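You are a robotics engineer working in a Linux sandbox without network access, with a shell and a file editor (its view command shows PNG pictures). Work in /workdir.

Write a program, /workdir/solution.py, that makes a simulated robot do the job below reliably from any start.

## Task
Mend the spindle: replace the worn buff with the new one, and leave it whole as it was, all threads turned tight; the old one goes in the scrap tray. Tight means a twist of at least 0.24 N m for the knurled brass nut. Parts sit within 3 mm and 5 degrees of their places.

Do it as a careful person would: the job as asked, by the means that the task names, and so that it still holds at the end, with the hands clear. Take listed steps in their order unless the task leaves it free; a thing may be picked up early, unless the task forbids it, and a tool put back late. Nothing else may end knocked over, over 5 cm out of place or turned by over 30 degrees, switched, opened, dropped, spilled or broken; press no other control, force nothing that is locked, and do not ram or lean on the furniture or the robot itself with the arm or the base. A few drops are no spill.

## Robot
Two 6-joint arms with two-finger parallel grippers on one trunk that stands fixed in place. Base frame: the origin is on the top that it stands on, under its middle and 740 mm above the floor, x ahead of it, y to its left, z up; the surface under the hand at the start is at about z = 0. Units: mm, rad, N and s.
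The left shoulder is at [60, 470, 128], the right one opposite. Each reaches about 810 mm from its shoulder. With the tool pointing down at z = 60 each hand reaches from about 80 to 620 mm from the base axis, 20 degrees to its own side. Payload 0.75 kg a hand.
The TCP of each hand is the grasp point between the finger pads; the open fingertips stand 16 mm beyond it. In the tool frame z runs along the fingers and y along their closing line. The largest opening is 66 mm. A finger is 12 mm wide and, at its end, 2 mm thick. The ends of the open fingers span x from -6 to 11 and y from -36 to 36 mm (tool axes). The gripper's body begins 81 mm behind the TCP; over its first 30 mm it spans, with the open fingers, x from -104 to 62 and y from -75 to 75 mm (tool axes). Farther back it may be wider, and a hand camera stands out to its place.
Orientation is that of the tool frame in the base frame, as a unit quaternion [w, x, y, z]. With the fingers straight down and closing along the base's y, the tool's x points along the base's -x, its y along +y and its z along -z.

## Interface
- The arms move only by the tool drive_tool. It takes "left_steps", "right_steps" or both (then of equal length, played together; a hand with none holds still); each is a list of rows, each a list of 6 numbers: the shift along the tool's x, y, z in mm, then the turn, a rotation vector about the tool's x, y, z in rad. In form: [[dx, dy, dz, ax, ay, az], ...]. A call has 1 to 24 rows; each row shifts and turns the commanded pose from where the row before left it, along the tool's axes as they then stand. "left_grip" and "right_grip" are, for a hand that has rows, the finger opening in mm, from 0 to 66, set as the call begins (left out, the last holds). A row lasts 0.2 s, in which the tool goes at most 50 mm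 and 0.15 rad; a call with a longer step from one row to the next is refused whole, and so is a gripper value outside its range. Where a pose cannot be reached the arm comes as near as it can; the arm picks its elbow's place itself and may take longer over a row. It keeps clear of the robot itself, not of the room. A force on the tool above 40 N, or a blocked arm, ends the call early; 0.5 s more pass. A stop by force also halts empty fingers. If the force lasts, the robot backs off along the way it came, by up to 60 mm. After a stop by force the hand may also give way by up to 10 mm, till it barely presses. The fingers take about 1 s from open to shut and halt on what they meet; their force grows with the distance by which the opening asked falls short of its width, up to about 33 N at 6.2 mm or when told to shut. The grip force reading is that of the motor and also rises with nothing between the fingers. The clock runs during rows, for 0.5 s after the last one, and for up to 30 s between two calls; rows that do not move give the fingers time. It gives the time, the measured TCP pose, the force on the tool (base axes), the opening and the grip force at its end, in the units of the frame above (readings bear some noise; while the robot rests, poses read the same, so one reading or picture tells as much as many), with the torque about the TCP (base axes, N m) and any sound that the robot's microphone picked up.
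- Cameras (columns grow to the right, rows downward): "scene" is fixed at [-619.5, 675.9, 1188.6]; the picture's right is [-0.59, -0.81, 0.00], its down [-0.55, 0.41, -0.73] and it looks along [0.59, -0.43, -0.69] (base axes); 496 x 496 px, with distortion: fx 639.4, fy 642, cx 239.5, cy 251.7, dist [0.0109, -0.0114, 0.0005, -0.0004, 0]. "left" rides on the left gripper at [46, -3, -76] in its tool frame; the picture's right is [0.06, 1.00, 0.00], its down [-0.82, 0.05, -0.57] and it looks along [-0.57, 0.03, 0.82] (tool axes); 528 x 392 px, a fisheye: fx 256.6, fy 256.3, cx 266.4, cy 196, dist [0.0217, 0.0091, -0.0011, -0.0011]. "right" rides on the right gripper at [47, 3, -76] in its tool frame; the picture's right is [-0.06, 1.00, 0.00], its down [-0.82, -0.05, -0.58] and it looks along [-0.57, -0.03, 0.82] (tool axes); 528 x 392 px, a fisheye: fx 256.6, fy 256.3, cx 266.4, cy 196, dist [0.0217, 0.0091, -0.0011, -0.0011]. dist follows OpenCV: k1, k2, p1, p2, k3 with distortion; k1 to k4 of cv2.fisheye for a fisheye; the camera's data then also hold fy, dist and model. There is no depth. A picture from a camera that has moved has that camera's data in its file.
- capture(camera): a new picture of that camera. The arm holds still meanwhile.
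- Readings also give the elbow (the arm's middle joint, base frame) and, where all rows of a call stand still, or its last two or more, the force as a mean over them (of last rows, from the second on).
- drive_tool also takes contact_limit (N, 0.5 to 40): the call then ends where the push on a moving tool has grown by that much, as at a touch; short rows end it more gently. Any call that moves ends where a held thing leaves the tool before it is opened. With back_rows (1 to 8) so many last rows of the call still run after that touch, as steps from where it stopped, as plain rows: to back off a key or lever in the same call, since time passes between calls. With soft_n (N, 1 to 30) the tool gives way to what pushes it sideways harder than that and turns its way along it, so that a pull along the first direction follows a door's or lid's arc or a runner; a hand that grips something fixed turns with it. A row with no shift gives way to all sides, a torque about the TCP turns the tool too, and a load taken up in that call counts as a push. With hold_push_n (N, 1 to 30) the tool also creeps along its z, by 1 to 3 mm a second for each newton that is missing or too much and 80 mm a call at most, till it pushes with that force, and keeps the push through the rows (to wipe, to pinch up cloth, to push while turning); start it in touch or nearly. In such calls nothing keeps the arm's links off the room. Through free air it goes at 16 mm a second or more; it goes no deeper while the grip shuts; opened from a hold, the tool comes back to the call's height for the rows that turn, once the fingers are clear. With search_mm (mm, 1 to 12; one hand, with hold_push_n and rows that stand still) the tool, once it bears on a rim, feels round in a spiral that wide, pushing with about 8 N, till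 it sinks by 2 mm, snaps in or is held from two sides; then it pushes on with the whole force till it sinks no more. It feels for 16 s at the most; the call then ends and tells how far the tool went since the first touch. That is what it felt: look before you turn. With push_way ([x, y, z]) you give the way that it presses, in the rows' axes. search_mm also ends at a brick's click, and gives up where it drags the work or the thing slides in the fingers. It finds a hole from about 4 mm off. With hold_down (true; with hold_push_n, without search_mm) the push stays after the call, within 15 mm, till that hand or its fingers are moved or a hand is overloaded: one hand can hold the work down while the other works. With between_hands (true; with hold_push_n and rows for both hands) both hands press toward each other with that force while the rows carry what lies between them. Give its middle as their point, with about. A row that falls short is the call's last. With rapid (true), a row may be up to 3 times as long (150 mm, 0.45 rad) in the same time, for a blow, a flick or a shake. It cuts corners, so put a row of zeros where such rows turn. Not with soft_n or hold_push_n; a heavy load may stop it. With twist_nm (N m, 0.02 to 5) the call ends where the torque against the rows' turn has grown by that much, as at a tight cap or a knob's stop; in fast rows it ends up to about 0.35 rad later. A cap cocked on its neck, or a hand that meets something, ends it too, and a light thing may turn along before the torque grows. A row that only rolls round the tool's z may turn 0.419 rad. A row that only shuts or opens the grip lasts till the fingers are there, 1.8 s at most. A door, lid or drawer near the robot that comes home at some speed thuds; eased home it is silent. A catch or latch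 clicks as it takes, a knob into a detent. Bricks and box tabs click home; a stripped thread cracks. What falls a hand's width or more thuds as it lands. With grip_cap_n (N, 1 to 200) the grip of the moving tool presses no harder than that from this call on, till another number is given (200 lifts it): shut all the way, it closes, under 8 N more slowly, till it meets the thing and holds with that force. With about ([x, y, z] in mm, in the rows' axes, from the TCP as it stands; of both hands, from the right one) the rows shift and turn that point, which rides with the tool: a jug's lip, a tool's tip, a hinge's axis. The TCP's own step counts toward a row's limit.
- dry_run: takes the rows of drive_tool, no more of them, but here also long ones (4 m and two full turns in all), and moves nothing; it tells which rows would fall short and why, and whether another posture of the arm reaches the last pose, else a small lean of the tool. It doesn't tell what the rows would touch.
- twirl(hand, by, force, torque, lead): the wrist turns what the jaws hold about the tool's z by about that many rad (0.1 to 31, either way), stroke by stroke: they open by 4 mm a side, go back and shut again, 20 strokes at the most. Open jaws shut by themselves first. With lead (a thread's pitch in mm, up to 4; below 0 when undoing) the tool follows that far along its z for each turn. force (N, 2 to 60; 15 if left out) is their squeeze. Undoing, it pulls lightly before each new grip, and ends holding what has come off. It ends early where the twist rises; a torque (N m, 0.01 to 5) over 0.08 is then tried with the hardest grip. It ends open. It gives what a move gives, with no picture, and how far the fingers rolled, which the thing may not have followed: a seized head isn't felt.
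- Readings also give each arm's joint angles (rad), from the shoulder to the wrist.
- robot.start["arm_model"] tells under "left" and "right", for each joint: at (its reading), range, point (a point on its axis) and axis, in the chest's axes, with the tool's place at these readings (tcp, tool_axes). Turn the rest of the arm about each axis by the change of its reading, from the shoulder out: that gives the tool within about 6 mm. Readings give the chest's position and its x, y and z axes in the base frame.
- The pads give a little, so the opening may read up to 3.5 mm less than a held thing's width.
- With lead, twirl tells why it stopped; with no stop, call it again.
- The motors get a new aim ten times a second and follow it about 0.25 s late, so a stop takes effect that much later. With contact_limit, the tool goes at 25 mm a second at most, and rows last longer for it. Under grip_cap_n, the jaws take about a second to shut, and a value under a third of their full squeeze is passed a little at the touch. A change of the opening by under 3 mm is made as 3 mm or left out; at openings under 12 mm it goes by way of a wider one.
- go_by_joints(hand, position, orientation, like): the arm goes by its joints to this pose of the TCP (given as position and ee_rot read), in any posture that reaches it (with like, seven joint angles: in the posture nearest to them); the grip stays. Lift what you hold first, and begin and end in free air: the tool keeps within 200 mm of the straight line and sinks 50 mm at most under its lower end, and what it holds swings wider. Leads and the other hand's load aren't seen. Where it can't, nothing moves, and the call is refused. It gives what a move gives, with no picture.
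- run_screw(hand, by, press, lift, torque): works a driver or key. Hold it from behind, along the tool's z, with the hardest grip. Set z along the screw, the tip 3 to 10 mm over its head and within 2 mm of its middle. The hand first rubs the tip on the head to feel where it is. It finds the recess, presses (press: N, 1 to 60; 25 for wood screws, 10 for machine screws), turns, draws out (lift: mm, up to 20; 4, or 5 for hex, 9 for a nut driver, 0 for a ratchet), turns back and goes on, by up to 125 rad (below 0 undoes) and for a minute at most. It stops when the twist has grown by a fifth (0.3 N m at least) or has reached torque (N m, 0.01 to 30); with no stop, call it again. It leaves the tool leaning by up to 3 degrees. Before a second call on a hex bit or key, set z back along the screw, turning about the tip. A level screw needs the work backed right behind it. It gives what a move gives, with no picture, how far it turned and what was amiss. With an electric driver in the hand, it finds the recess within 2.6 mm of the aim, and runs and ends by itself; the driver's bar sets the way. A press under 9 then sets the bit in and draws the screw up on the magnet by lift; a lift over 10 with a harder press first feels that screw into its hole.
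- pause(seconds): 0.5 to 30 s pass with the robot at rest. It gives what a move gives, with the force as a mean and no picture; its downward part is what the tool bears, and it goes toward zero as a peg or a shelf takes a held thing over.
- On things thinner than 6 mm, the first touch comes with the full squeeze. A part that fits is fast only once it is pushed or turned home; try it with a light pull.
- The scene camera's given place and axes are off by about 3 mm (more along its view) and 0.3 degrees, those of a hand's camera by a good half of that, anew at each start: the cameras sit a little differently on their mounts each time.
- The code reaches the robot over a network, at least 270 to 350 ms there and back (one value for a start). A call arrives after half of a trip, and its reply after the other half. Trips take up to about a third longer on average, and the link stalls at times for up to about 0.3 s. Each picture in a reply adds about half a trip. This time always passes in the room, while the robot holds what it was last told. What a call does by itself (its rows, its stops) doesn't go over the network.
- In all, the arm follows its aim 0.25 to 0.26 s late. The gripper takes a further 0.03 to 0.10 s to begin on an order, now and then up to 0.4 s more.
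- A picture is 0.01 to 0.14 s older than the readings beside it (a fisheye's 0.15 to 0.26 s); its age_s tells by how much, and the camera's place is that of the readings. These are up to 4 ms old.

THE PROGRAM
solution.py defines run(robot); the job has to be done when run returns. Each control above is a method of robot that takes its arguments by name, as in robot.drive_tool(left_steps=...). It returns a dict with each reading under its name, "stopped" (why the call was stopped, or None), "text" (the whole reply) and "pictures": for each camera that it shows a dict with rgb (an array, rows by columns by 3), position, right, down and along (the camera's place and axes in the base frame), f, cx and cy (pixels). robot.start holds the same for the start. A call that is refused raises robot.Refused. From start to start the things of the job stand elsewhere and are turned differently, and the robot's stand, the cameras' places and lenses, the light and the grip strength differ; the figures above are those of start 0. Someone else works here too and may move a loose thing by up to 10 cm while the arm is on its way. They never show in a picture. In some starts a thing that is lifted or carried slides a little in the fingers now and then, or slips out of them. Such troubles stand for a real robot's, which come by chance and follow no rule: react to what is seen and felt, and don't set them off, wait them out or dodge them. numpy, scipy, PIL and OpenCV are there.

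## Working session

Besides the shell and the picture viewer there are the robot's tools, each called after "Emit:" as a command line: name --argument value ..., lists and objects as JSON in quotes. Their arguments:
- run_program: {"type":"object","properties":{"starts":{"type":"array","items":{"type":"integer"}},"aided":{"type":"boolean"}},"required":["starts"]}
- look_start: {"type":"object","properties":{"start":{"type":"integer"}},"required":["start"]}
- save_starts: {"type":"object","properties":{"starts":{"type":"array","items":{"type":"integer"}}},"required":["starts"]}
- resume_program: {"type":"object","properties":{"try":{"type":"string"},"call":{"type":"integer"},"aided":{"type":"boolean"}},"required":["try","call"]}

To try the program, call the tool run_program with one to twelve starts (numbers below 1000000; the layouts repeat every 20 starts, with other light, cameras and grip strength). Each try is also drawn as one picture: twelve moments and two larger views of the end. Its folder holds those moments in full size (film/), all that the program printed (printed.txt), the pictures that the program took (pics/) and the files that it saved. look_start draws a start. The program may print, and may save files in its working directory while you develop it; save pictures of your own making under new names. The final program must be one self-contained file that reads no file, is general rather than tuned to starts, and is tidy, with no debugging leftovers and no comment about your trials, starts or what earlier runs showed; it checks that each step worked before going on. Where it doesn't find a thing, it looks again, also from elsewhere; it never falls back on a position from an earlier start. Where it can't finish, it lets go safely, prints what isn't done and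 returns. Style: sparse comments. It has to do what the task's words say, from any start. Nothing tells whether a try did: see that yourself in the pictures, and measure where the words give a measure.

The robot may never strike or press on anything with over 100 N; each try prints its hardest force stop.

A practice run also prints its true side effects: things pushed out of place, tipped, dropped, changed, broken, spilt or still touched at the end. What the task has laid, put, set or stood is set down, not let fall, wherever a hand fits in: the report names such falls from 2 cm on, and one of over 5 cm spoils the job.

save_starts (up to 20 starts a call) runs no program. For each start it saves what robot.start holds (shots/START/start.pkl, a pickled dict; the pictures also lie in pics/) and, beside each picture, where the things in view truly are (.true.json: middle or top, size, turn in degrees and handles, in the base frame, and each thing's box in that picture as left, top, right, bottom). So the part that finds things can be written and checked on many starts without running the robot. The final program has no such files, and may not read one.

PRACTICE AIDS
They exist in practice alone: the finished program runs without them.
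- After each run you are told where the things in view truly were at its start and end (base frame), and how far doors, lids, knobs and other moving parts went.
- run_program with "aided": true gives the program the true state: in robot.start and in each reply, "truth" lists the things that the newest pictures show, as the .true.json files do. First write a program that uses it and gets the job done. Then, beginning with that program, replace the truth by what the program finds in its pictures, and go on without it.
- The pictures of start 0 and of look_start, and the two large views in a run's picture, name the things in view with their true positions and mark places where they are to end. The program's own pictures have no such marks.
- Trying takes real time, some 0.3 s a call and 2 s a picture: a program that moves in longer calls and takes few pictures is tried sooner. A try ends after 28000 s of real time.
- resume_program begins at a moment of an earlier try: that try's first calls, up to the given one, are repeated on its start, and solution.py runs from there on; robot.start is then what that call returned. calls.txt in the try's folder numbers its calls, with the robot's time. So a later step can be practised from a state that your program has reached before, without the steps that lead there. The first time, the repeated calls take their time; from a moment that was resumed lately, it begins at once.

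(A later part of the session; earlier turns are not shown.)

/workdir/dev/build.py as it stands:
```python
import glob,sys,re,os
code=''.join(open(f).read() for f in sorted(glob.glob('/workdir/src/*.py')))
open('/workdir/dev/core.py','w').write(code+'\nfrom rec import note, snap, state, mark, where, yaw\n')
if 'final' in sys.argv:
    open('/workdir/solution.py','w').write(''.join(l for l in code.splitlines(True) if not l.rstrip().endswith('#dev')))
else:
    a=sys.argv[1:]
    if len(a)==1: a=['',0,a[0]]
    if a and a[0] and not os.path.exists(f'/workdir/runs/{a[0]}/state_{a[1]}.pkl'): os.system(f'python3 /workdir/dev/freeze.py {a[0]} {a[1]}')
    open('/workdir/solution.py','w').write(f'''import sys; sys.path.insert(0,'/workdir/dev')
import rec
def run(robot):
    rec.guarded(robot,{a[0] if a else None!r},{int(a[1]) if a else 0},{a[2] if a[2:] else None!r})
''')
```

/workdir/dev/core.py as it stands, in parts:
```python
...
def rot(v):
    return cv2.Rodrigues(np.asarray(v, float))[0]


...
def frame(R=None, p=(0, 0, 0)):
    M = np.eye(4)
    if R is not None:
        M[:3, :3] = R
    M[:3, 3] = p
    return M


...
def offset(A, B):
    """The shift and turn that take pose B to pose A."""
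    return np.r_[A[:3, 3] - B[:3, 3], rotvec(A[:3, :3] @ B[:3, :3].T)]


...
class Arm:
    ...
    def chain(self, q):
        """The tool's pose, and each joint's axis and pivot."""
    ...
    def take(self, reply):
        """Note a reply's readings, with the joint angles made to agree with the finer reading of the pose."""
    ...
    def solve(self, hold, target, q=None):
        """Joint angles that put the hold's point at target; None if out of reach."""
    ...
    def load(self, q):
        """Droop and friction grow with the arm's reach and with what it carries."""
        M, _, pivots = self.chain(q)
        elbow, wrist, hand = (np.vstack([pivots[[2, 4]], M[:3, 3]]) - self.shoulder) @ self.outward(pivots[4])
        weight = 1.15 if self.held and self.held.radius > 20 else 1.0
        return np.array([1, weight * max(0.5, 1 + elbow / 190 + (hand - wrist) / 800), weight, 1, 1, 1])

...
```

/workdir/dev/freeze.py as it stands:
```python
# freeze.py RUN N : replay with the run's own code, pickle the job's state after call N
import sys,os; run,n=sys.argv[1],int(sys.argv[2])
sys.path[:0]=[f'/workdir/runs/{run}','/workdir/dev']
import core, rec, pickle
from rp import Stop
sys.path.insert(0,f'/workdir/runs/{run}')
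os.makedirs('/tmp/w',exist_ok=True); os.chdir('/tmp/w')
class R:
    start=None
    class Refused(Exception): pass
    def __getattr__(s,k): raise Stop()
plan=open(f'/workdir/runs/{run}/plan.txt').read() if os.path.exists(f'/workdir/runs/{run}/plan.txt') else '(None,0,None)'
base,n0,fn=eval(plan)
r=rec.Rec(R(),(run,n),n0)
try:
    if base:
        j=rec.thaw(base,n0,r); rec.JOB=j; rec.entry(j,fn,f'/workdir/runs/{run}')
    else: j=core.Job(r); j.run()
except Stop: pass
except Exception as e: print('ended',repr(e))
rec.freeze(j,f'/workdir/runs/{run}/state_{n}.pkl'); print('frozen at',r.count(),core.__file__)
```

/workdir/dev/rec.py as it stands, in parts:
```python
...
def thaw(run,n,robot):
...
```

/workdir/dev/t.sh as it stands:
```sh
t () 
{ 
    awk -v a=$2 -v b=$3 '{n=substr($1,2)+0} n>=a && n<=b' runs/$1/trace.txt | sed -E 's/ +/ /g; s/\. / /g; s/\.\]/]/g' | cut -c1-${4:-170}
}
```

Emit:
run_program --starts '[312,313,314,315,316,317,318,319,320,321,322,323]'

```text
start 312: the program ran to its end; ended at 976 s after 476 calls; force stops 0; side effects: none; picture: runs/042_start312/film.png
truly, at the start (base frame, mm): buff middle [148.0, 265.0, 16.0], turned -91.0 degrees; round horsehair brush middle [210.0, 50.0, 88.0], turned -90.0 degrees; felt burnisher middle [210.0, 50.0, 134.0], turned -90.0 degrees; clamping flange middle [210.0, 50.0, 155.0], turned -90.0 degrees; knurled brass nut middle [210.0, 50.0, 170.0], turned -90.0 degrees; worn buff middle [210.0, 50.0, 56.0], turned -90.0 degrees; scrap tray top [220.0, -280.0, 4.0], turned -90.0 degrees; scrap tray middle [220.0, -280.0, 18.0], turned -90.0 degrees; leaflet middle [536.0, 228.0, 133.0], turned -89.0 degrees
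truly, at the end (base frame, mm): buff middle [210.0, 50.0, 56.0], turned -92.0 degrees; round horsehair brush middle [210.0, 50.0, 88.0], turned -94.0 degrees; felt burnisher middle [210.0, 50.0, 134.0], turned -95.0 degrees; clamping flange middle [210.0, 50.0, 155.0], turned -95.0 degrees; knurled brass nut middle [210.0, 50.0, 170.0], turned 112.0 degrees; worn buff middle [220.0, -281.0, 20.0], turned -113.0 degrees; scrap tray top [220.0, -280.0, 4.0], turned -90.0 degrees; scrap tray middle [220.0, -280.0, 18.0], turned -90.0 degrees; leaflet middle [536.0, 228.0, 133.0], turned -89.0 degrees

start 313: the program ran to its end; ended at 1086 s after 530 calls; force stops 0; side effects: none; picture: runs/042_start313/film.png
truly, at the start (base frame, mm): buff middle [183.0, 257.0, 16.0], turned 169.0 degrees; round horsehair brush middle [260.0, 100.0, 88.0], turned -90.0 degrees; spindle spacer middle [260.0, 100.0, 112.0], turned -90.0 degrees; felt burnisher middle [260.0, 100.0, 134.0], turned -90.0 degrees; clamping flange middle [260.0, 100.0, 155.0], turned -90.0 degrees; knurled brass nut middle [260.0, 100.0, 170.0], turned -90.0 degrees; worn buff middle [260.0, 100.0, 56.0], turned -90.0 degrees; scrap tray top [270.0, -230.0, 4.0], turned -90.0 degrees; scrap tray middle [270.0, -230.0, 18.0], turned -90.0 degrees; leaflet middle [446.0, 482.0, 133.0], turned -104.0 degrees
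truly, at the end (base frame, mm): buff middle [260.0, 100.0, 56.0], turned 162.0 degrees; round horsehair brush middle [260.0, 100.0, 88.0], turned -82.0 degrees; spindle spacer middle [260.0, 100.0, 112.0], turned -85.0 degrees; felt burnisher middle [260.0, 100.0, 134.0], turned -83.0 degrees; clamping flange middle [260.0, 100.0, 155.0], turned -83.0 degrees; knurled brass nut middle [260.0, 100.0, 170.0], turned 15.0 degrees; worn buff middle [273.0, -232.0, 20.0], turned -108.0 degrees; scrap tray top [270.0, -230.0, 4.0], turned -90.0 degrees; leaflet middle [446.0, 482.0, 133.0], turned -104.0 degrees; scrap tray middle [270.0, -230.0, 18.0], turned -90.0 degrees
the new buff slipped away
the nut slipped away

start 314: the program ran to its end; ended at 881 s after 421 calls; force stops 0; side effects: none; picture: runs/042_start314/film.png
truly, at the start (base frame, mm): buff middle [156.0, 197.0, 16.0], turned 118.0 degrees; round horsehair brush middle [210.0, 50.0, 88.0], turned -90.0 degrees; felt burnisher middle [210.0, 50.0, 134.0], turned -90.0 degrees; clamping flange middle [210.0, 50.0, 155.0], turned -90.0 degrees; knurled brass nut middle [210.0, 50.0, 170.0], turned -90.0 degrees; worn buff middle [210.0, 50.0, 56.0], turned -90.0 degrees; scrap tray top [220.0, -280.0, 4.0], turned -90.0 degrees; scrap tray middle [220.0, -280.0, 18.0], turned -90.0 degrees; leaflet middle [521.0, 317.0, 133.0], turned -91.0 degrees
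truly, at the end (base frame, mm): buff middle [210.0, 50.0, 56.0], turned 119.0 degrees; round horsehair brush middle [210.0, 50.0, 88.0], turned -95.0 degrees; felt burnisher middle [210.0, 50.0, 134.0], turned -97.0 degrees; clamping flange middle [210.0, 50.0, 155.0], turned -96.0 degrees; knurled brass nut middle [210.0, 50.0, 170.0], turned 165.0 degrees; worn buff middle [237.0, -283.0, 20.0], turned -117.0 degrees; scrap tray top [220.0, -280.0, 4.0], turned -90.0 degrees; leaflet middle [521.0, 317.0, 133.0], turned -91.0 degrees; scrap tray middle [220.0, -280.0, 18.0], turned -90.0 degrees

start 315: the program ran to its end; ended at 244 s after 116 calls; force stops 0; side effects: none; picture: runs/042_start315/film.png
truly, at the start (base frame, mm): buff middle [212.0, 266.0, 16.0], turned -111.0 degrees; round horsehair brush middle [160.0, 100.0, 88.0], turned -90.0 degrees; felt burnisher middle [160.0, 100.0, 134.0], turned -90.0 degrees; clamping flange middle [160.0, 100.0, 155.0], turned -90.0 degrees; knurled brass nut middle [160.0, 100.0, 170.0], turned -90.0 degrees; worn buff middle [160.0, 100.0, 56.0], turned -90.0 degrees; scrap tray top [170.0, -230.0, 4.0], turned -90.0 degrees; leaflet middle [430.0, 409.0, 133.0], turned -100.0 degrees; scrap tray middle [170.0, -230.0, 18.0], turned -90.0 degrees
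truly, at the end (base frame, mm): buff middle [212.0, 266.0, 16.0], turned -111.0 degrees; round horsehair brush middle [160.0, 100.0, 88.0], turned -90.0 degrees; felt burnisher middle [160.0, 100.0, 134.0], turned -90.0 degrees; clamping flange middle [160.0, 100.0, 155.0], turned -90.0 degrees; knurled brass nut middle [-142.0, 349.0, 8.0], turned -11.0 degrees; worn buff middle [160.0, 100.0, 56.0], turned -90.0 degrees; scrap tray top [170.0, -230.0, 4.0], turned -90.0 degrees; leaflet middle [430.0, 409.0, 133.0], turned -100.0 degrees; scrap tray middle [170.0, -230.0, 18.0], turned -90.0 degrees
the nut slipped away
Stopped: the nut was not found. Not done: park the nut, park the flange, park the burnisher, park the spacer, park the brush, scrap the worn buff, mount the new buff, mount the brush, mount the spacer, mount the burnisher, mount the flange, mount the nut, tighten the nut.

start 316: the program ran to its end; ended at 1042 s after 509 calls; force stops 0; side effects: none; picture: runs/042_start316/film.png
truly, at the start (base frame, mm): buff middle [193.0, 228.0, 16.0], turned -44.0 degrees; round horsehair brush middle [260.0, 50.0, 88.0], turned -90.0 degrees; felt burnisher middle [260.0, 50.0, 134.0], turned -90.0 degrees; clamping flange middle [260.0, 50.0, 155.0], turned -90.0 degrees; knurled brass nut middle [260.0, 50.0, 170.0], turned -90.0 degrees; worn buff middle [260.0, 50.0, 56.0], turned -90.0 degrees; scrap tray top [270.0, -280.0, 4.0], turned -90.0 degrees; scrap tray middle [270.0, -280.0, 18.0], turned -90.0 degrees; leaflet middle [531.0, 347.0, 133.0], turned -71.0 degrees
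truly, at the end (base frame, mm): buff middle [260.0, 50.0, 56.0], turned -43.0 degrees; round horsehair brush middle [260.0, 50.0, 88.0], turned -85.0 degrees; felt burnisher middle [260.0, 50.0, 134.0], turned -42.0 degrees; clamping flange middle [260.0, 50.0, 155.0], turned -86.0 degrees; knurled brass nut middle [260.0, 50.0, 170.0], turned -175.0 degrees; worn buff middle [282.0, -282.0, 20.0], turned -117.0 degrees; scrap tray top [270.0, -280.0, 4.0], turned -90.0 degrees; leaflet middle [531.0, 347.0, 133.0], turned -71.0 degrees; scrap tray middle [270.0, -280.0, 18.0], turned -90.0 degrees
the brush slipped away
the burnisher slipped away

start 317: the program ran to its end; ended at 944 s after 463 calls; force stops 0; side effects: none; picture: runs/042_start317/film.png
truly, at the start (base frame, mm): buff middle [175.0, 252.0, 16.0], turned 124.0 degrees; round horsehair brush middle [310.0, -50.0, 88.0], turned -90.0 degrees; felt burnisher middle [310.0, -50.0, 134.0], turned -90.0 degrees; clamping flange middle [310.0, -50.0, 155.0], turned -90.0 degrees; knurled brass nut middle [310.0, -50.0, 170.0], turned -90.0 degrees; worn buff middle [310.0, -50.0, 56.0], turned -90.0 degrees; scrap tray top [320.0, -380.0, 4.0], turned -90.0 degrees; leaflet middle [512.0, 142.0, 133.0], turned -93.0 degrees; scrap tray middle [320.0, -380.0, 18.0], turned -90.0 degrees
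truly, at the end (base frame, mm): buff middle [310.0, -50.0, 56.0], turned 123.0 degrees; round horsehair brush middle [310.0, -50.0, 88.0], turned -98.0 degrees; spindle spacer middle [310.0, -50.0, 112.0], turned -97.0 degrees; felt burnisher middle [310.0, -50.0, 134.0], turned -98.0 degrees; clamping flange middle [310.0, -50.0, 155.0], turned -99.0 degrees; knurled brass nut middle [310.0, -50.0, 170.0], turned 154.0 degrees; worn buff middle [321.0, -380.0, 20.0], turned -132.0 degrees; scrap tray top [320.0, -380.0, 4.0], turned -90.0 degrees; scrap tray middle [320.0, -380.0, 18.0], turned -90.0 degrees; leaflet middle [512.0, 142.0, 133.0], turned -93.0 degrees

start 318: the program ran to its end; ended at 1007 s after 483 calls; force stops 0; side effects: none; picture: runs/042_start318/film.png
truly, at the start (base frame, mm): buff middle [200.0, 265.0, 16.0], turned 78.0 degrees; round horsehair brush middle [260.0, 150.0, 88.0], turned -90.0 degrees; felt burnisher middle [260.0, 150.0, 134.0], turned -90.0 degrees; clamping flange middle [260.0, 150.0, 155.0], turned -90.0 degrees; knurled brass nut middle [260.0, 150.0, 170.0], turned -90.0 degrees; worn buff middle [260.0, 150.0, 56.0], turned -90.0 degrees; scrap tray top [270.0, -180.0, 4.0], turned -90.0 degrees; leaflet middle [547.0, 368.0, 133.0], turned -84.0 degrees; scrap tray middle [270.0, -180.0, 18.0], turned -90.0 degrees
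truly, at the end (base frame, mm): buff middle [260.0, 150.0, 56.0], turned 76.0 degrees; round horsehair brush middle [260.0, 150.0, 88.0], turned -79.0 degrees; spindle spacer middle [260.0, 150.0, 112.0], turned -78.0 degrees; felt burnisher middle [260.0, 150.0, 134.0], turned -89.0 degrees; clamping flange middle [260.0, 150.0, 155.0], turned -80.0 degrees; knurled brass nut middle [260.0, 150.0, 170.0], turned 145.0 degrees; worn buff middle [277.0, -185.0, 20.0], turned -107.0 degrees; scrap tray top [270.0, -180.0, 4.0], turned -90.0 degrees; leaflet middle [547.0, 368.0, 133.0], turned -84.0 degrees; scrap tray middle [270.0, -180.0, 18.0], turned -90.0 degrees

start 319: the program ran to its end; ended at 929 s after 474 calls; force stops 0; side effects: none; picture: runs/042_start319/film.png
truly, at the start (base frame, mm): buff middle [40.0, 242.0, 16.0], turned -115.0 degrees; round horsehair brush middle [310.0, 150.0, 88.0], turned -90.0 degrees; felt burnisher middle [310.0, 150.0, 134.0], turned -90.0 degrees; clamping flange middle [310.0, 150.0, 155.0], turned -90.0 degrees; knurled brass nut middle [310.0, 150.0, 170.0], turned -90.0 degrees; worn buff middle [310.0, 150.0, 56.0], turned -90.0 degrees; scrap tray top [320.0, -180.0, 4.0], turned -90.0 degrees; leaflet middle [499.0, 556.0, 133.0], turned -81.0 degrees; scrap tray middle [320.0, -180.0, 18.0], turned -90.0 degrees
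truly, at the end (base frame, mm): buff middle [310.0, 150.0, 56.0], turned -75.0 degrees; round horsehair brush middle [310.0, 150.0, 88.0], turned -78.0 degrees; spindle spacer middle [310.0, 150.0, 112.0], turned -90.0 degrees; felt burnisher middle [310.0, 150.0, 134.0], turned -87.0 degrees; clamping flange middle [310.0, 150.0, 155.0], turned -89.0 degrees; knurled brass nut middle [310.0, 150.0, 170.0], turned 131.0 degrees; worn buff middle [328.0, -180.0, 20.0], turned -111.0 degrees; scrap tray top [321.0, -179.0, 4.0], turned -90.0 degrees; leaflet middle [499.0, 556.0, 133.0], turned -81.0 degrees; scrap tray middle [321.0, -179.0, 18.0], turned -90.0 degrees

start 320: the program ran to its end; ended at 885 s after 433 calls; force stops 0; side effects: none; picture: runs/042_start320/film.png
truly, at the start (base frame, mm): buff middle [104.0, 108.0, 16.0], turned -61.0 degrees; round horsehair brush middle [260.0, 0.0, 88.0], turned -90.0 degrees; felt burnisher middle [260.0, 0.0, 134.0], turned -90.0 degrees; clamping flange middle [260.0, 0.0, 155.0], turned -90.0 degrees; knurled brass nut middle [260.0, 0.0, 170.0], turned -90.0 degrees; worn buff middle [260.0, 0.0, 56.0], turned -90.0 degrees; scrap tray top [270.0, -330.0, 4.0], turned -90.0 degrees; leaflet middle [446.0, 340.0, 133.0], turned -86.0 degrees; scrap tray middle [270.0, -330.0, 18.0], turned -90.0 degrees
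truly, at the end (base frame, mm): buff middle [260.0, 0.0, 56.0], turned -45.0 degrees; round horsehair brush middle [260.0, 0.0, 88.0], turned -103.0 degrees; spindle spacer middle [260.0, 0.0, 112.0], turned -91.0 degrees; felt burnisher middle [260.0, 0.0, 134.0], turned -91.0 degrees; clamping flange middle [260.0, 0.0, 155.0], turned -91.0 degrees; knurled brass nut middle [260.0, 0.0, 170.0], turned 176.0 degrees; worn buff middle [269.0, -329.0, 20.0], turned -123.0 degrees; scrap tray top [270.0, -330.0, 4.0], turned -90.0 degrees; leaflet middle [446.0, 340.0, 133.0], turned -86.0 degrees; scrap tray middle [270.0, -330.0, 18.0], turned -90.0 degrees

start 321: the program ran to its end; ended at 949 s after 452 calls; force stops 0; side effects: none; picture: runs/042_start321/film.png
truly, at the start (base frame, mm): buff middle [123.0, 247.0, 16.0], turned -32.0 degrees; round horsehair brush middle [260.0, 0.0, 88.0], turned -90.0 degrees; felt burnisher middle [260.0, 0.0, 134.0], turned -90.0 degrees; clamping flange middle [260.0, 0.0, 155.0], turned -90.0 degrees; knurled brass nut middle [260.0, 0.0, 170.0], turned -90.0 degrees; worn buff middle [260.0, 0.0, 56.0], turned -90.0 degrees; scrap tray top [270.0, -330.0, 4.0], turned -90.0 degrees; leaflet middle [517.0, 300.0, 133.0], turned -106.0 degrees; scrap tray middle [270.0, -330.0, 18.0], turned -90.0 degrees
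truly, at the end (base frame, mm): buff middle [260.0, 0.0, 56.0], turned -25.0 degrees; round horsehair brush middle [260.0, 0.0, 88.0], turned -87.0 degrees; felt burnisher middle [260.0, 0.0, 134.0], turned -88.0 degrees; clamping flange middle [260.0, 0.0, 155.0], turned -89.0 degrees; knurled brass nut middle [260.0, 0.0, 170.0], turned 152.0 degrees; worn buff middle [272.0, -330.0, 20.0], turned -124.0 degrees; scrap tray top [271.0, -329.0, 4.0], turned -90.0 degrees; scrap tray middle [271.0, -329.0, 18.0], turned -90.0 degrees; leaflet middle [517.0, 300.0, 133.0], turned -106.0 degrees

start 322: the program ran to its end; ended at 1263 s after 615 calls; force stops 0; side effects: none; picture: runs/042_start322/film.png
truly, at the start (base frame, mm): buff middle [248.0, 324.0, 16.0], turned -81.0 degrees; round horsehair brush middle [210.0, 50.0, 88.0], turned -90.0 degrees; felt burnisher middle [210.0, 50.0, 134.0], turned -90.0 degrees; clamping flange middle [210.0, 50.0, 155.0], turned -90.0 degrees; knurled brass nut middle [210.0, 50.0, 170.0], turned -90.0 degrees; worn buff middle [210.0, 50.0, 56.0], turned -90.0 degrees; scrap tray top [220.0, -280.0, 4.0], turned -90.0 degrees; leaflet middle [503.0, 218.0, 133.0], turned -105.0 degrees; scrap tray middle [220.0, -280.0, 18.0], turned -90.0 degrees
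truly, at the end (base frame, mm): buff middle [210.0, 50.0, 56.0], turned -113.0 degrees; round horsehair brush middle [210.0, 50.0, 88.0], turned -93.0 degrees; felt burnisher middle [210.0, 50.0, 134.0], turned -94.0 degrees; clamping flange middle [210.0, 50.0, 155.0], turned -94.0 degrees; knurled brass nut middle [210.0, 50.0, 170.0], turned 115.0 degrees; worn buff middle [214.0, -271.0, 20.0], turned -110.0 degrees; scrap tray top [220.0, -280.0, 4.0], turned -90.0 degrees; scrap tray middle [220.0, -280.0, 18.0], turned -90.0 degrees; leaflet middle [503.0, 218.0, 133.0], turned -105.0 degrees

start 323: the program ran to its end; ended at 965 s after 458 calls; force stops 0; side effects: none; picture: runs/042_start323/film.png
truly, at the start (base frame, mm): buff middle [171.0, 326.0, 16.0], turned -114.0 degrees; round horsehair brush middle [260.0, 100.0, 88.0], turned -90.0 degrees; felt burnisher middle [260.0, 100.0, 134.0], turned -90.0 degrees; clamping flange middle [260.0, 100.0, 155.0], turned -90.0 degrees; knurled brass nut middle [260.0, 100.0, 170.0], turned -90.0 degrees; worn buff middle [260.0, 100.0, 56.0], turned -90.0 degrees; scrap tray top [270.0, -230.0, 4.0], turned -90.0 degrees; leaflet middle [452.0, 461.0, 133.0], turned -105.0 degrees; scrap tray middle [270.0, -230.0, 18.0], turned -90.0 degrees
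truly, at the end (base frame, mm): buff middle [260.0, 100.0, 56.0], turned -128.0 degrees; round horsehair brush middle [260.0, 100.0, 88.0], turned -84.0 degrees; felt burnisher middle [260.0, 100.0, 134.0], turned -87.0 degrees; clamping flange middle [260.0, 100.0, 155.0], turned -86.0 degrees; knurled brass nut middle [260.0, 100.0, 170.0], turned -173.0 degrees; worn buff middle [282.0, -234.0, 20.0], turned -114.0 degrees; scrap tray top [270.0, -230.0, 4.0], turned -90.0 degrees; leaflet middle [452.0, 461.0, 133.0], turned -105.0 degrees; scrap tray middle [270.0, -230.0, 18.0], turned -90.0 degrees
```

View /workdir/runs/042_start315/film.png

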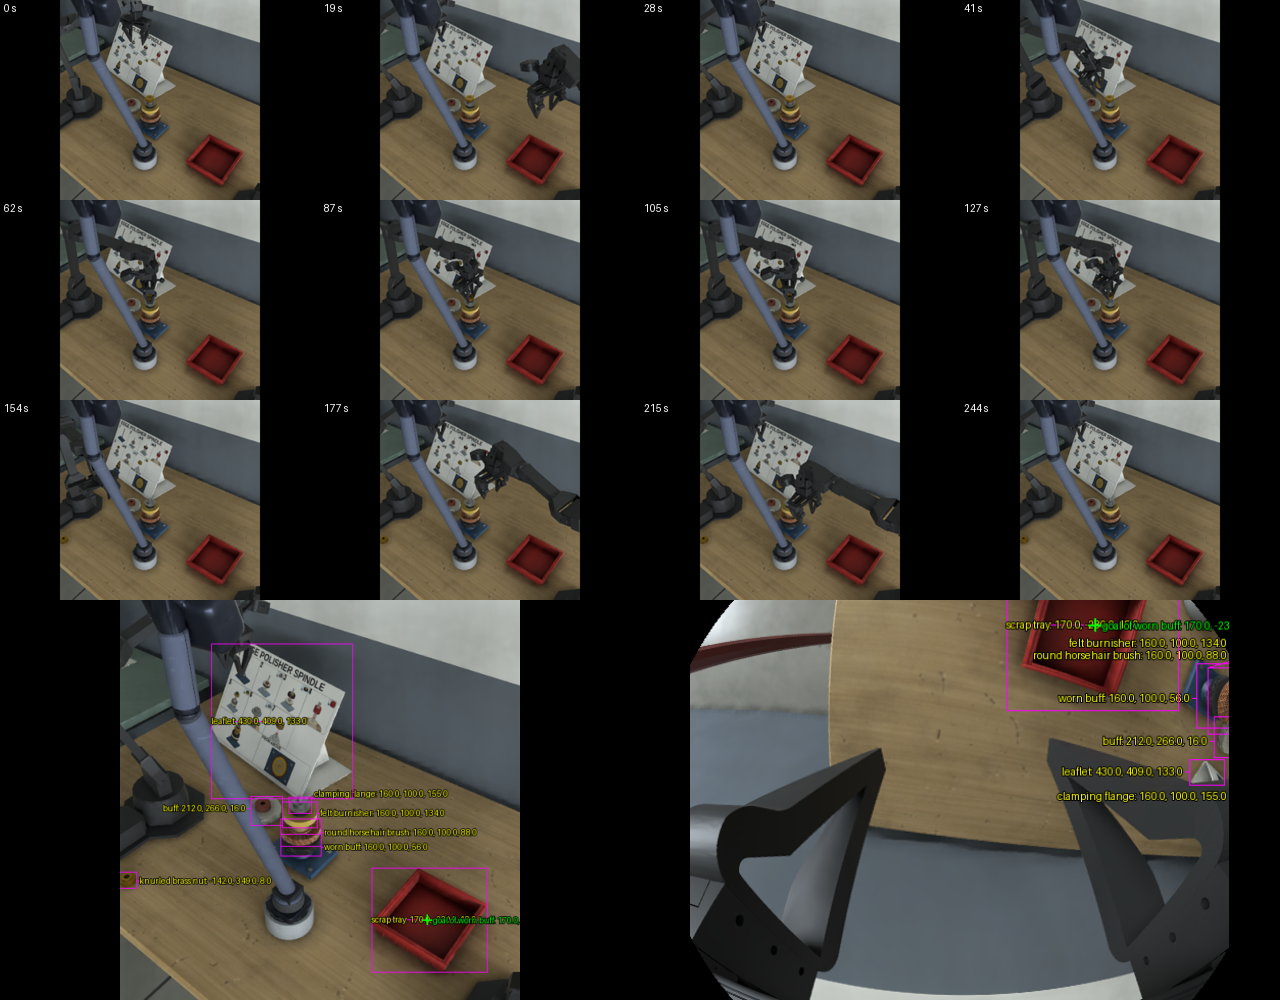

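```bash
cd /workdir; cp solution.py solution_041.py; sed -n '56,116p' runs/042_start315/calls.txt | awk '{printf "%s:%s:%s  ",$1,$2,substr($4,1,5)}'; echo; ls runs/042_start315/pics | grep png | tail -22 | tr '\n' ' '
```

```text
56:121.2:drive  57:125.4:drive  58:127.5:drive  59:129.5:drive  60:131.5:drive  61:133.8:drive  62:134.1:captu  63:136.7:drive  64:137.8:go_by  65:138.8:drive  66:140.4:drive  67:142.8:drive  68:143.1:captu  69:146.6:drive  70:146.9:captu  71:150.1:drive  72:150.4:captu  73:154.2:drive  74:154.5:captu  75:157.6:drive  76:157.9:captu  77:161.4:drive  78:161.7:captu  79:165.2:drive  80:165.6:captu  81:169.2:drive  82:169.4:captu  83:172.0:drive  84:177.1:drive  85:177.4:captu  86:181.1:drive  87:181.4:captu  88:184.2:drive  89:184.5:captu  90:188.4:drive  91:188.8:captu  92:195.2:drive  93:197.4:drive  94:202.4:drive  95:203.5:go_by  96:204.5:drive  97:205.5:go_by  98:206.5:drive  99:207.6:go_by  100:208.0:captu  101:211.4:drive  102:211.8:captu  103:214.8:drive  104:215.1:captu  105:221.6:drive  106:223.8:drive  107:228.0:drive  108:228.5:captu  109:231.9:drive  110:232.3:captu  111:236.1:drive  112:236.5:captu  113:238.0:drive  114:239.1:drive  115:241.5:drive  116:243.6:drive  
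054_left.png 062_left.png 069_left.png 079_left.png 086_left.png 089_left.png 091_left.png 093_left.png 096_left.png 098_left.png 101_left.png 103_left.png 107_right.png 109_right.png 111_right.png 114_right.png 124_right.png 126_right.png 129_right.png 134_right.png 136_right.png 138_right.png 
```

```bash
cd /workdir; python3 dev/build.py; python3 - <<'EOF'
import re
L=[l.split() for l in open('/workdir/runs/042_start322/calls.txt') if l[0].isdigit()]
s=''.join({'drive_tool':'d','capture':'c','go_by_joints':'J','dry_run':'r'}.get(l[3],'?') for l in L)
for k in range(0,len(s),100): print(k,s[k:k+100])
L=[l.split() for l in open('/workdir/runs/041_start302/calls.txt') if l[0].isdigit()]
s=''.join({'drive_tool':'d','capture':'c','go_by_joints':'J','dry_run':'r'}.get(l[3],'?') for l in L)
for k in range(0,len(s),100): print(k,s[k:k+100])
EOF
```

```text
0 JdcdcdcJdccdccdccdcdcdcrdddcdcdddddcddcdcddddcddddcddcddddcddcddcdddcdddddcddddddcddddddcdcdcddddcdd
100 ddcdcddddcdcdcddddcddddcdcdddcdcdcddddcdddcdcdcdddcdcdddcdcdcddddcdddddcdcdddcdcdcddddcdddddcdcddddc
200 rddcdcddddccddrdddcdcdddddcddcdddddddddddcdddddddddddcdddddddddddcddddddddddcddddddddddddcdddddddddd
300 cdddddddddddcddddddddddcddddddddddddcddddddddddcdddddddddddcdddddddddddddddddcrddddcdcdddddcddcddddd
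400 dddddcddddddddddddddcddrdddcdcdddddcddcddddddddddddcddrdddcdcddddcddcddddddddddddddcrddddcdcdddddcdd
500 cddddddddddddddcrddddcdcdddcddcdddddcdddddddddcdddcdddddcdddddcdddddcdddcdddddcdddddcddddddcddddJdcd
600 dddJdcddddJdcdd
0 JdcdcdcJdccdccdccdcdcdcrdddcdccrddddcrrdddcdcdddddcddcdcddddcddddcddcddddcdddcddddcddcddddcddddddcdd
100 dddcdcdcddddcddddcdcdddddcdcdcddddcddddcdcddddcdcdcdddddcdddcdcdcdddcdcdddddcdcdcddddcdddddcdcdddcdc
200 dcddddcdddddcdcddddcrddcdcddddccddrdddcdJcdddddcddcddddddddcdddddddddddcrddddcdcdddcddcdddddddddddcd
300 dddddddddddcddrdddcdcdddddcddcdddddddddddddddcddrdddcdcdddddcddcdddddcddddddddddddddcrddddcdcdddddcd
400 dcdddddddddddddddcrddddcdcdddcddcddddddddddcdddcddddddcddddddcdddddcdddddcdddcdddcdddddJdcddddJdddcd
500 dddJdcdd
```

Emit:
run_program --starts '[315,322]' --aided true

```text
start 315: the program ran to its end; ended at 914 s after 447 calls; force stops 0; side effects: none; picture: runs/043_start315/film.png
truly, at the start (base frame, mm): buff middle [212.0, 266.0, 16.0], turned -111.0 degrees; round horsehair brush middle [160.0, 100.0, 88.0], turned -90.0 degrees; felt burnisher middle [160.0, 100.0, 134.0], turned -90.0 degrees; clamping flange middle [160.0, 100.0, 155.0], turned -90.0 degrees; knurled brass nut middle [160.0, 100.0, 170.0], turned -90.0 degrees; worn buff middle [160.0, 100.0, 56.0], turned -90.0 degrees; scrap tray top [170.0, -230.0, 4.0], turned -90.0 degrees; leaflet middle [430.0, 409.0, 133.0], turned -100.0 degrees; scrap tray middle [170.0, -230.0, 18.0], turned -90.0 degrees
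truly, at the end (base frame, mm): buff middle [160.0, 100.0, 56.0], turned -136.0 degrees; round horsehair brush middle [160.0, 100.0, 88.0], turned -93.0 degrees; spindle spacer middle [160.0, 100.0, 112.0], turned -93.0 degrees; felt burnisher middle [160.0, 100.0, 134.0], turned -93.0 degrees; clamping flange middle [160.0, 100.0, 155.0], turned -94.0 degrees; knurled brass nut middle [160.0, 100.0, 170.0], turned 175.0 degrees; worn buff middle [171.0, -226.0, 20.0], turned -106.0 degrees; scrap tray top [170.0, -230.0, 4.0], turned -90.0 degrees; leaflet middle [430.0, 409.0, 133.0], turned -100.0 degrees; scrap tray middle [170.0, -230.0, 18.0], turned -90.0 degrees

start 322: the program ran to its end; ended at 1233 s after 600 calls; force stops 0; side effects: none; picture: runs/043_start322/film.png
truly, at the start (base frame, mm): buff middle [248.0, 324.0, 16.0], turned -81.0 degrees; round horsehair brush middle [210.0, 50.0, 88.0], turned -90.0 degrees; felt burnisher middle [210.0, 50.0, 134.0], turned -90.0 degrees; clamping flange middle [210.0, 50.0, 155.0], turned -90.0 degrees; knurled brass nut middle [210.0, 50.0, 170.0], turned -90.0 degrees; worn buff middle [210.0, 50.0, 56.0], turned -90.0 degrees; scrap tray top [220.0, -280.0, 4.0], turned -90.0 degrees; leaflet middle [503.0, 218.0, 133.0], turned -105.0 degrees; scrap tray middle [220.0, -280.0, 18.0], turned -90.0 degrees
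truly, at the end (base frame, mm): buff middle [210.0, 50.0, 56.0], turned -114.0 degrees; round horsehair brush middle [210.0, 50.0, 88.0], turned -81.0 degrees; felt burnisher middle [210.0, 50.0, 134.0], turned -105.0 degrees; clamping flange middle [210.0, 50.0, 155.0], turned -94.0 degrees; knurled brass nut middle [210.0, 50.0, 170.0], turned 175.0 degrees; worn buff middle [214.0, -271.0, 20.0], turned -110.0 degrees; scrap tray top [220.0, -280.0, 4.0], turned -90.0 degrees; scrap tray middle [220.0, -280.0, 18.0], turned -90.0 degrees; leaflet middle [503.0, 218.0, 133.0], turned -105.0 degrees
```

```bash
cd /workdir; grep -n "==" runs/043_start322/trace.txt | sed -n 7,9p; . dev/t.sh; t 043_start322 212 365 130 | grep -v "poise" | sed -E 's/ gap [0-9.]+//; s/ M \[.*//; s/ q45.*//' | head -70
```

```text
116:[182 381s] == worn buff scrap right
128:[206 424s] == new buff mount left
264:[358 731s] == brush mount right
[213 442s] confirm new buff 0.89/245 [3.62 1.54 0.2 ] z 0.2 tilt 0.2
[215 445s] confirm new buff 0.79/296 [0.51 0.88 0.17] z 0.4 tilt 0.4
[218 452s] at [ 1.1 -0.45 0.6 ] tilt [0 0.2] F [ 1 -1 -2]
[219 454s] grip new buff 39.1 33.3
[221 456s] held new buff 0.77/269 [0.54 0.2 1.06] [-0.21 -0.08 0.19]
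[224 463s] held new buff 0.80/271 [ 0.07 -0.06 -0.2 ] [ 0.09 -0.02 -0.08]
[224 463s] sight 0.87/200 [0.13 0.24 0.42]
[224 463s] tip 0.99 [ 0.2 -0.13 0 ] [ 0.21 0.14 176.33]
[231 478s] hover [-2.01 -1.43 3.43] tilt [-0.6 0.4] F [-1 -1 -1]
[232 480s] dip [ 0.93 -1.96 -0.05] tilt [-0.5 0.6] F [-1 -1 3]
[237 489s] held new buff 0.74/271 [ 0.2 0.01 -0.31] [-0.05 0.39 0.04]
[237 489s] sight 0.88/92 [0.25 0.71 0.8 ]
[237 489s] tip 1.00 [-0.01 -0.28 0 ] [ 0.14 0.48 176.75]
[244 504s] hover [-1.63 -1.58 5.43] tilt [-0.8 -1.2] F [ 2 -0 0]
[245 506s] dip [ 0.32 -2.85 -0.11] tilt [-0.2 -0.8] F [-2 -1 0]
[248 510s] held new buff 0.79/269 [-0.1 -0.01 0.18] [ 0.05 -0.08 -0.04]
[248 510s] sight 0.94/132 [ 0.22 -0.12 0.04]
[248 510s] tip 0.93 [ 0.2 -0.16 0 ] [ 0.37 -0.23 176.01]
[255 525s] hover [-1.13 -2.27 5.53] tilt [-1 -0.7] F [ 1 -1 -1]
[256 528s] dip [ 0.04 -4.2 -0.08] tilt [-0.5 -0.4] F [-1 -1 -0]
[259 532s] held new buff 0.76/269 [ 0.12 0.06 -0.17] [-0.07 0.23 0.06]
[259 532s] sight 0.85/88 [0.27 0.42 0.32]
[259 532s] tip 1.00 [-0.05 -0.26 0 ] [ 0.1 0.15 176.33]
[266 547s] hover [ 0.06 -1.78 5.9 ] tilt [-0.9 -0.8] F [-0 -0 -2]
[267 549s] dip [ 1.89 -4.29 0.14] tilt [-0.2 -0.3] F [-0 -1 1]
[270 554s] held new buff 0.80/269 [-0.12 -0.05 0.18] [ 0.08 -0.21 -0.07]
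[270 554s] sight 0.93/133 [ 0.16 -0.24 0 ]
[270 554s] tip 0.93 [ 0.22 -0.13 0 ] [ 0.37 -0.26 175.99]
[277 568s] hover [-3.5 -3.52 5.04] tilt [-0.7 0.4] F [ 0 -2 -1]
[278 570s] dip [-1.7 -6.39 0.28] tilt [-0.3 0.8] F [-1 -0 0]
[282 577s] held new buff 0.76/269 [ 0.16 0.03 -0.22] [-0.08 0.28 0.07]
[282 577s] sight 0.84/84 [-0.08 0.46 0.29]
[282 577s] tip 0.95 [-0.04 -0.26 0 ] [ -0.08 0.16 176.29]
[289 591s] hover [-0.63 0.06 7.63] tilt [-1.1 -0.5] F [-1 1 0]
[290 594s] dip [ 0.98 -1.97 0.53] tilt [-0.3 -0.2] F [-2 -0 -0]
[293 598s] held new buff 0.81/269 [-0.12 -0.05 0.18] [ 0.12 -0.14 -0.11]
[293 598s] sight 0.93/146 [0.06 0.07 0.26]
[293 598s] tip 0.92 [ 0.22 -0.14 0 ] [ 0.22 -0.02 176.24]
[300 613s] hover [-2.66 -3.37 5.61] tilt [-0.8 -0.4] F [-1 -0 -2]
[301 616s] dip [-1.57 -5.17 0.39] tilt [ 0 -0.1] F [-1 0 -1]
[305 622s] held new buff 0.70/270 [ 0.27 -0.11 -0.57] [ 0.01 0.04 -0.01]
[305 622s] sight 0.85/76 [0.13 0.42 0.4 ]
[305 622s] tip 0.93 [-0.04 -0.28 0 ] [ 0.06 0.15 176.4 ]
[312 636s] hover [-2.87 -1.59 5.96] tilt [-0.8 0.3] F [0 0 0]
[313 639s] dip [-1.44 -3.88 0.44] tilt [-0.2 0.5] F [-1 0 1]
[316 643s] held new buff 0.78/269 [-0.22 0.08 0.51] [-0.02 0.02 0.02]
[316 643s] sight 0.94/137 [ 0.2 -0.02 0.04]
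[316 643s] tip 0.93 [ 0.22 -0.17 0 ] [ 0.38 -0.19 176.03]
[323 658s] hover [-1.52 -2.56 6.7 ] tilt [-1 -0.2] F [ 1 -0 -0]
[324 660s] dip [ 0.08 -3.59 0.03] tilt [-0.3 -0.1] F [ 1 -0 0]
[325 662s] dip [ 0.46 -4.8 0.07] tilt [-0.4 0.1] F [-1 1 2]
[329 669s] held new buff 0.73/270 [ 0.24 0.01 -0.42] [-0.03 0.39 0.03]
[329 669s] sight 0.85/82 [-0.06 0.07 0.3 ]
[329 669s] tip 1.00 [-0.03 -0.25 0 ] [ -0.06 -0.13 176.28]
[336 684s] hover [ 0.69 -0.3 5.2 ] tilt [-0.7 -0.6] F [ 0 0 -1]
[337 686s] dip [ 2.51 -1.79 0.5 ] tilt [-0.3 -0.4] F [ 0 -0 0]
[340 690s] held new buff 0.78/269 [-0.2 -0.01 0.39] [ 0.04 -0.24 -0.04]
[340 690s] sight 0.93/137 [0.21 0.08 0 ]
[340 690s] tip 0.92 [ 0.19 -0.15 0 ] [ 0.33 -0.09 176 ]
[347 705s] hover [-0.38 0.83 5.73] tilt [-0.7 0.2] F [-1 1 -1]
[348 707s] dip [ 0.46 0.24 -3.02] tilt [0.4 0.4] F [-1 1 1]
[349 710s] swayed [ 1.17 -0.58 7.63] tilt [-0.9 0.1] F [-3 0 6]
[350 713s] swayed [ 0.04 -0.64 7.51] tilt [-1.6 0.1] F [ 8 1 -3]
[351 715s] swayed [0.87 0.03 1.1 ] tilt [0.4 0.1] F [-10 1 1]
[352 718s] swayed [ 0.37 -0.62 1.47] tilt [-0.1 -0.1] F [ 2 0 -2]
[353 724s] lowered [-0.02 0.42 3.56] tilt [-0.4 0 ] F [ 1 1 -1]
[354 726s] lowered [0 0.59 2.94] tilt [-0.4 -0 ] F [-3 0 2]
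[358 731s] on shaft new buff 0.78/271 [-0.57 0.73 40.23] hand [-1.93 -0.91 19.82] exp 40.0
[358 731s] == brush mount right
[362 741s] way right 20 deg 0.0 cost 0
```

```bash
cd /workdir; cat > dev/t31.py <<'EOF'
import sys,pickle; sys.path.insert(0,'/workdir/dev')
import numpy as np, core, rec
from core import *
run,n0,lo,hi=sys.argv[1],int(sys.argv[2]),int(sys.argv[3]),int(sys.argv[4])
start,calls=pickle.load(open(f'/workdir/runs/{run}/calls.pkl','rb'))
j=rec.thaw(run,n0,None); a=getattr(j,sys.argv[5]); S=a.side
print('lag',(a.lag*1000).round(1))
def ik(M,q):
    q=q.copy()
    for _ in range(30):
        T,ax,pv=a.chain(q); w=np.array([1,1,1,100,100,100]); J=np.vstack([np.cross(ax,T[:3,3]-pv).T,ax.T])*w[:,None]
        d=np.linalg.solve(J.T@J+1e-2*np.eye(6),J.T@(offset(M,T)*w)); q+=d*min(1,.2/max(np.abs(d).max(),1e-9))
    return q
cmd=a.command; qc=ik(cmd,a.q)
for i,(name,k,r) in enumerate(calls[n0:hi],n0+1):
    if name=='go_by_joints' and k['hand']==S:
        w,x,y,z=k['orientation']; cmd=frame(Rotation.from_quat([x,y,z,w]).as_matrix(),k['position'])
    elif name=='drive_tool' and S+'_steps' in k:
        for row in k[S+'_steps']:
            lead=cmd; cmd=cmd@frame(rot(row[3:]),row[:3])
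    else: continue
    q0=a.q; a.take(r); qc=ik(cmd,a.q)
    if i>=lo: print(i,len(k.get(S+'_steps',[])),'q',a.q.round(3),'moved',((a.q-q0)*1000).round(0),'q-cmd',((a.q-qc)*1000).round(0),'lead',((ik(lead,a.q)-qc)*1000).round(0))
EOF
python3 dev/t31.py 043_start322 206 246 279 left | sed -E 's/ +/ /g; s/\. / /g; s/\.\]/]/g; s/\[ /[/g'; . dev/t.sh; t 043_start322 248 256 100 | grep poise;  t 043_start322 270 278 100 | grep poise
```

```text
lag [[6.5 15.1 17 1.9 8.6 12.7]
 [-7.6 2.4 -3.1 -6.5 2 -0.9]]
246 7 q [1.23 -0.18 1.96 0.07 0.56 -0.03] moved [-1 -22 1 15 -6 -12] q-cmd [-7 12 8 12 4 -5] lead [0 -11 -0 0 0 0]
247 7 q [1.37 -0.16 1.91 0.01 0.63 0.07] moved [140 22 -57 -56 68 95] q-cmd [-11 19 2 8 11 -7] lead [7 11 -10 -4 6 7]
249 10 q [1.23 -0.17 1.93 0.02 0.62 0.07] moved [-141 -9 29 5 -12 -1] q-cmd [-15 16 10 14 12 -7] lead [-8 10 8 -4 -6 7]
250 5 q [1.23 -0.17 1.96 0.02 0.57 0.06] moved [6 -7 26 4 -49 -2] q-cmd [-8 14 6 17 4 -8] lead [7 -10 7 -4 -6 7]
251 5 q [1.23 -0.17 1.96 0.01 0.58 0.07] moved [-0 1 4 -11 10 3] q-cmd [-9 14 9 6 13 -5] lead [7 9 7 -4 5 7]
252 5 q [1.23 -0.17 1.96 0.02 0.57 0.05] moved [0 -0 -0 13 -7 -15] q-cmd [-8 15 7 13 12 -9] lead [0 0 -0 -4 -5 0]
253 5 q [1.23 -0.17 1.96 0.02 0.57 0.04] moved [0 0 -1 -6 -4 -6] q-cmd [-8 15 6 5 8 -0] lead [0 0 0 -4 -5 0]
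254 5 q [1.23 -0.17 1.96 0.02 0.58 0.04] moved [-0 0 -1 0 5 -8] q-cmd [-8 15 6 5 11 -3] lead [-0 -0 0 -4 5 -0]
255 5 q [1.23 -0.17 1.96 0.03 0.57 0.01] moved [-1 -1 1 15 -4 -21] q-cmd [-8 14 8 18 6 -16] lead [-0 -0 0 -4 -0 -0]
256 7 q [1.23 -0.16 1.97 0.05 0.57 0 ] moved [0 12 2 15 -5 -15] q-cmd [-7 7 9 12 5 -9] lead [0 10 0 -0 -0 0]
257 7 q [1.23 -0.18 1.97 0.06 0.56 -0.01] moved [0 -23 0 15 -5 -10] q-cmd [-7 10 7 13 5 -4] lead [0 -10 -0 -0 0 0]
258 7 q [1.1 -0.14 1.9 0.01 0.63 0.07] moved [-135 41 -69 -50 71 76] q-cmd [-11 16 13 9 8 -7] lead [-7 10 -7 -4 5 7]
260 10 q [1.23 -0.17 1.93 0.02 0.6 0.06] moved [133 -24 35 9 -28 -7] q-cmd [-13 12 12 18 2 -16] lead [7 -10 8 -4 -5 7]
261 5 q [1.23 -0.17 1.96 0.03 0.57 0.06] moved [1 1 24 4 -32 1] q-cmd [-11 17 4 22 10 -14] lead [7 -9 8 -4 -4 7]
262 5 q [1.23 -0.17 1.96 0.01 0.57 0.07] moved [1 -5 8 -14 -6 9] q-cmd [-10 13 11 9 4 -5] lead [8 -10 9 -4 -4 7]
263 5 q [1.23 -0.17 1.96 0.02 0.57 0.05] moved [-0 -0 1 5 2 -15] q-cmd [-9 14 10 9 11 -10] lead [0 0 -0 -4 -0 -0]
264 5 q [1.23 -0.17 1.96 0.02 0.57 0.04] moved [0 1 -2 5 -1 -12] q-cmd [-9 15 7 11 11 -7] lead [0 -0 0 -4 -4 0]
265 5 q [1.23 -0.17 1.96 0.01 0.57 0.04] moved [-0 0 -1 -6 -1 -3] q-cmd [-10 15 8 4 8 2] lead [0 0 -0 -4 0 -0]
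266 5 q [1.23 -0.17 1.96 0.03 0.57 0.02] moved [-0 1 -2 10 3 -15] q-cmd [-9 15 7 12 10 -10] lead [0 0 -0 -4 4 0]
267 7 q [1.23 -0.15 1.96 0.05 0.57 -0 ] moved [-1 16 -3 26 -1 -25] q-cmd [-10 9 6 23 8 -20] lead [0 9 0 -0 -0 0]
268 7 q [1.23 -0.17 1.96 0.07 0.56 -0.02] moved [-0 -17 -0 19 -5 -19] q-cmd [-9 15 8 17 4 -14] lead [-0 -9 -0 0 0 -0]
269 7 q [1.37 -0.16 1.91 0.03 0.63 0.06] moved [141 11 -51 -42 67 75] q-cmd [-10 16 2 26 11 -21] lead [8 9 -9 -4 4 7]
271 10 q [1.23 -0.17 1.93 0.02 0.62 0.06] moved [-143 -8 27 -11 -13 9] q-cmd [-16 17 6 15 10 -10] lead [-8 8 7 -4 -4 7]
272 5 q [1.23 -0.17 1.96 0.03 0.58 0.05] moved [2 -3 26 14 -38 -17] q-cmd [-13 18 0 29 12 -25] lead [7 -7 7 -4 -4 7]
273 5 q [1.23 -0.18 1.97 0.03 0.58 0.05] moved [1 -5 7 -3 -2 5] q-cmd [-13 14 6 26 11 -21] lead [8 -9 9 -4 -4 8]
274 5 q [1.23 -0.18 1.97 0.03 0.58 0.05] moved [0 -0 0 -3 -1 -7] q-cmd [-10 15 5 11 12 -3] lead [0 0 -0 -4 -4 -0]
275 5 q [1.23 -0.18 1.97 0.02 0.57 0.04] moved [-0 1 0 -6 -8 -9] q-cmd [-11 16 5 5 4 -5] lead [0 0 -0 -4 -4 0]
276 5 q [1.23 -0.18 1.97 0.03 0.58 0.03] moved [0 0 -1 11 14 -12] q-cmd [-10 16 4 13 17 -8] lead [-0 0 -0 -4 4 -0]
277 5 q [1.24 -0.18 1.97 0.02 0.58 0.06] moved [4 -1 2 -8 -5 31] q-cmd [-9 14 7 20 12 -18] lead [8 8 -0 -4 -3 8]
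278 7 q [1.24 -0.17 1.97 0.05 0.57 0.03] moved [-0 12 1 24 -7 -23] q-cmd [-11 8 6 21 4 -19] lead [0 9 -0 -0 0 0]
279 7 q [1.24 -0.18 1.97 0.06 0.57 0.02] moved [0 -17 -2 9 -1 -12] q-cmd [-10 16 3 7 9 -9] lead [-0 -9 -0 0 0 0]
[249 514s] poise [-1.22 -1.25] 9.5 1.7
[250 516s] poise [1.59 1.99] 8.1 0.6
[251 518s] poise [ 0.87 -1.49] 5.0 0.2
[252 520s] poise [1.97 0.34] 5.9 0.2
[253 522s] poise [0.74 1 ] 6.7 0.5
[254 523s] poise [0.72 0.2 ] 6.3 0.7
[271 557s] poise [-0.93 1.19] 11.3 1.6
[272 559s] poise [1.71 1.86] 6.7 0.6
[273 561s] poise [2.44 0.34] 6.3 0.6
[274 562s] poise [1.96 0.18] 6.4 0.2
[275 564s] poise [0.4 1.38] 7.2 0.6
[276 566s] poise [ 2.53 -0.46] 5.7 0.5
```

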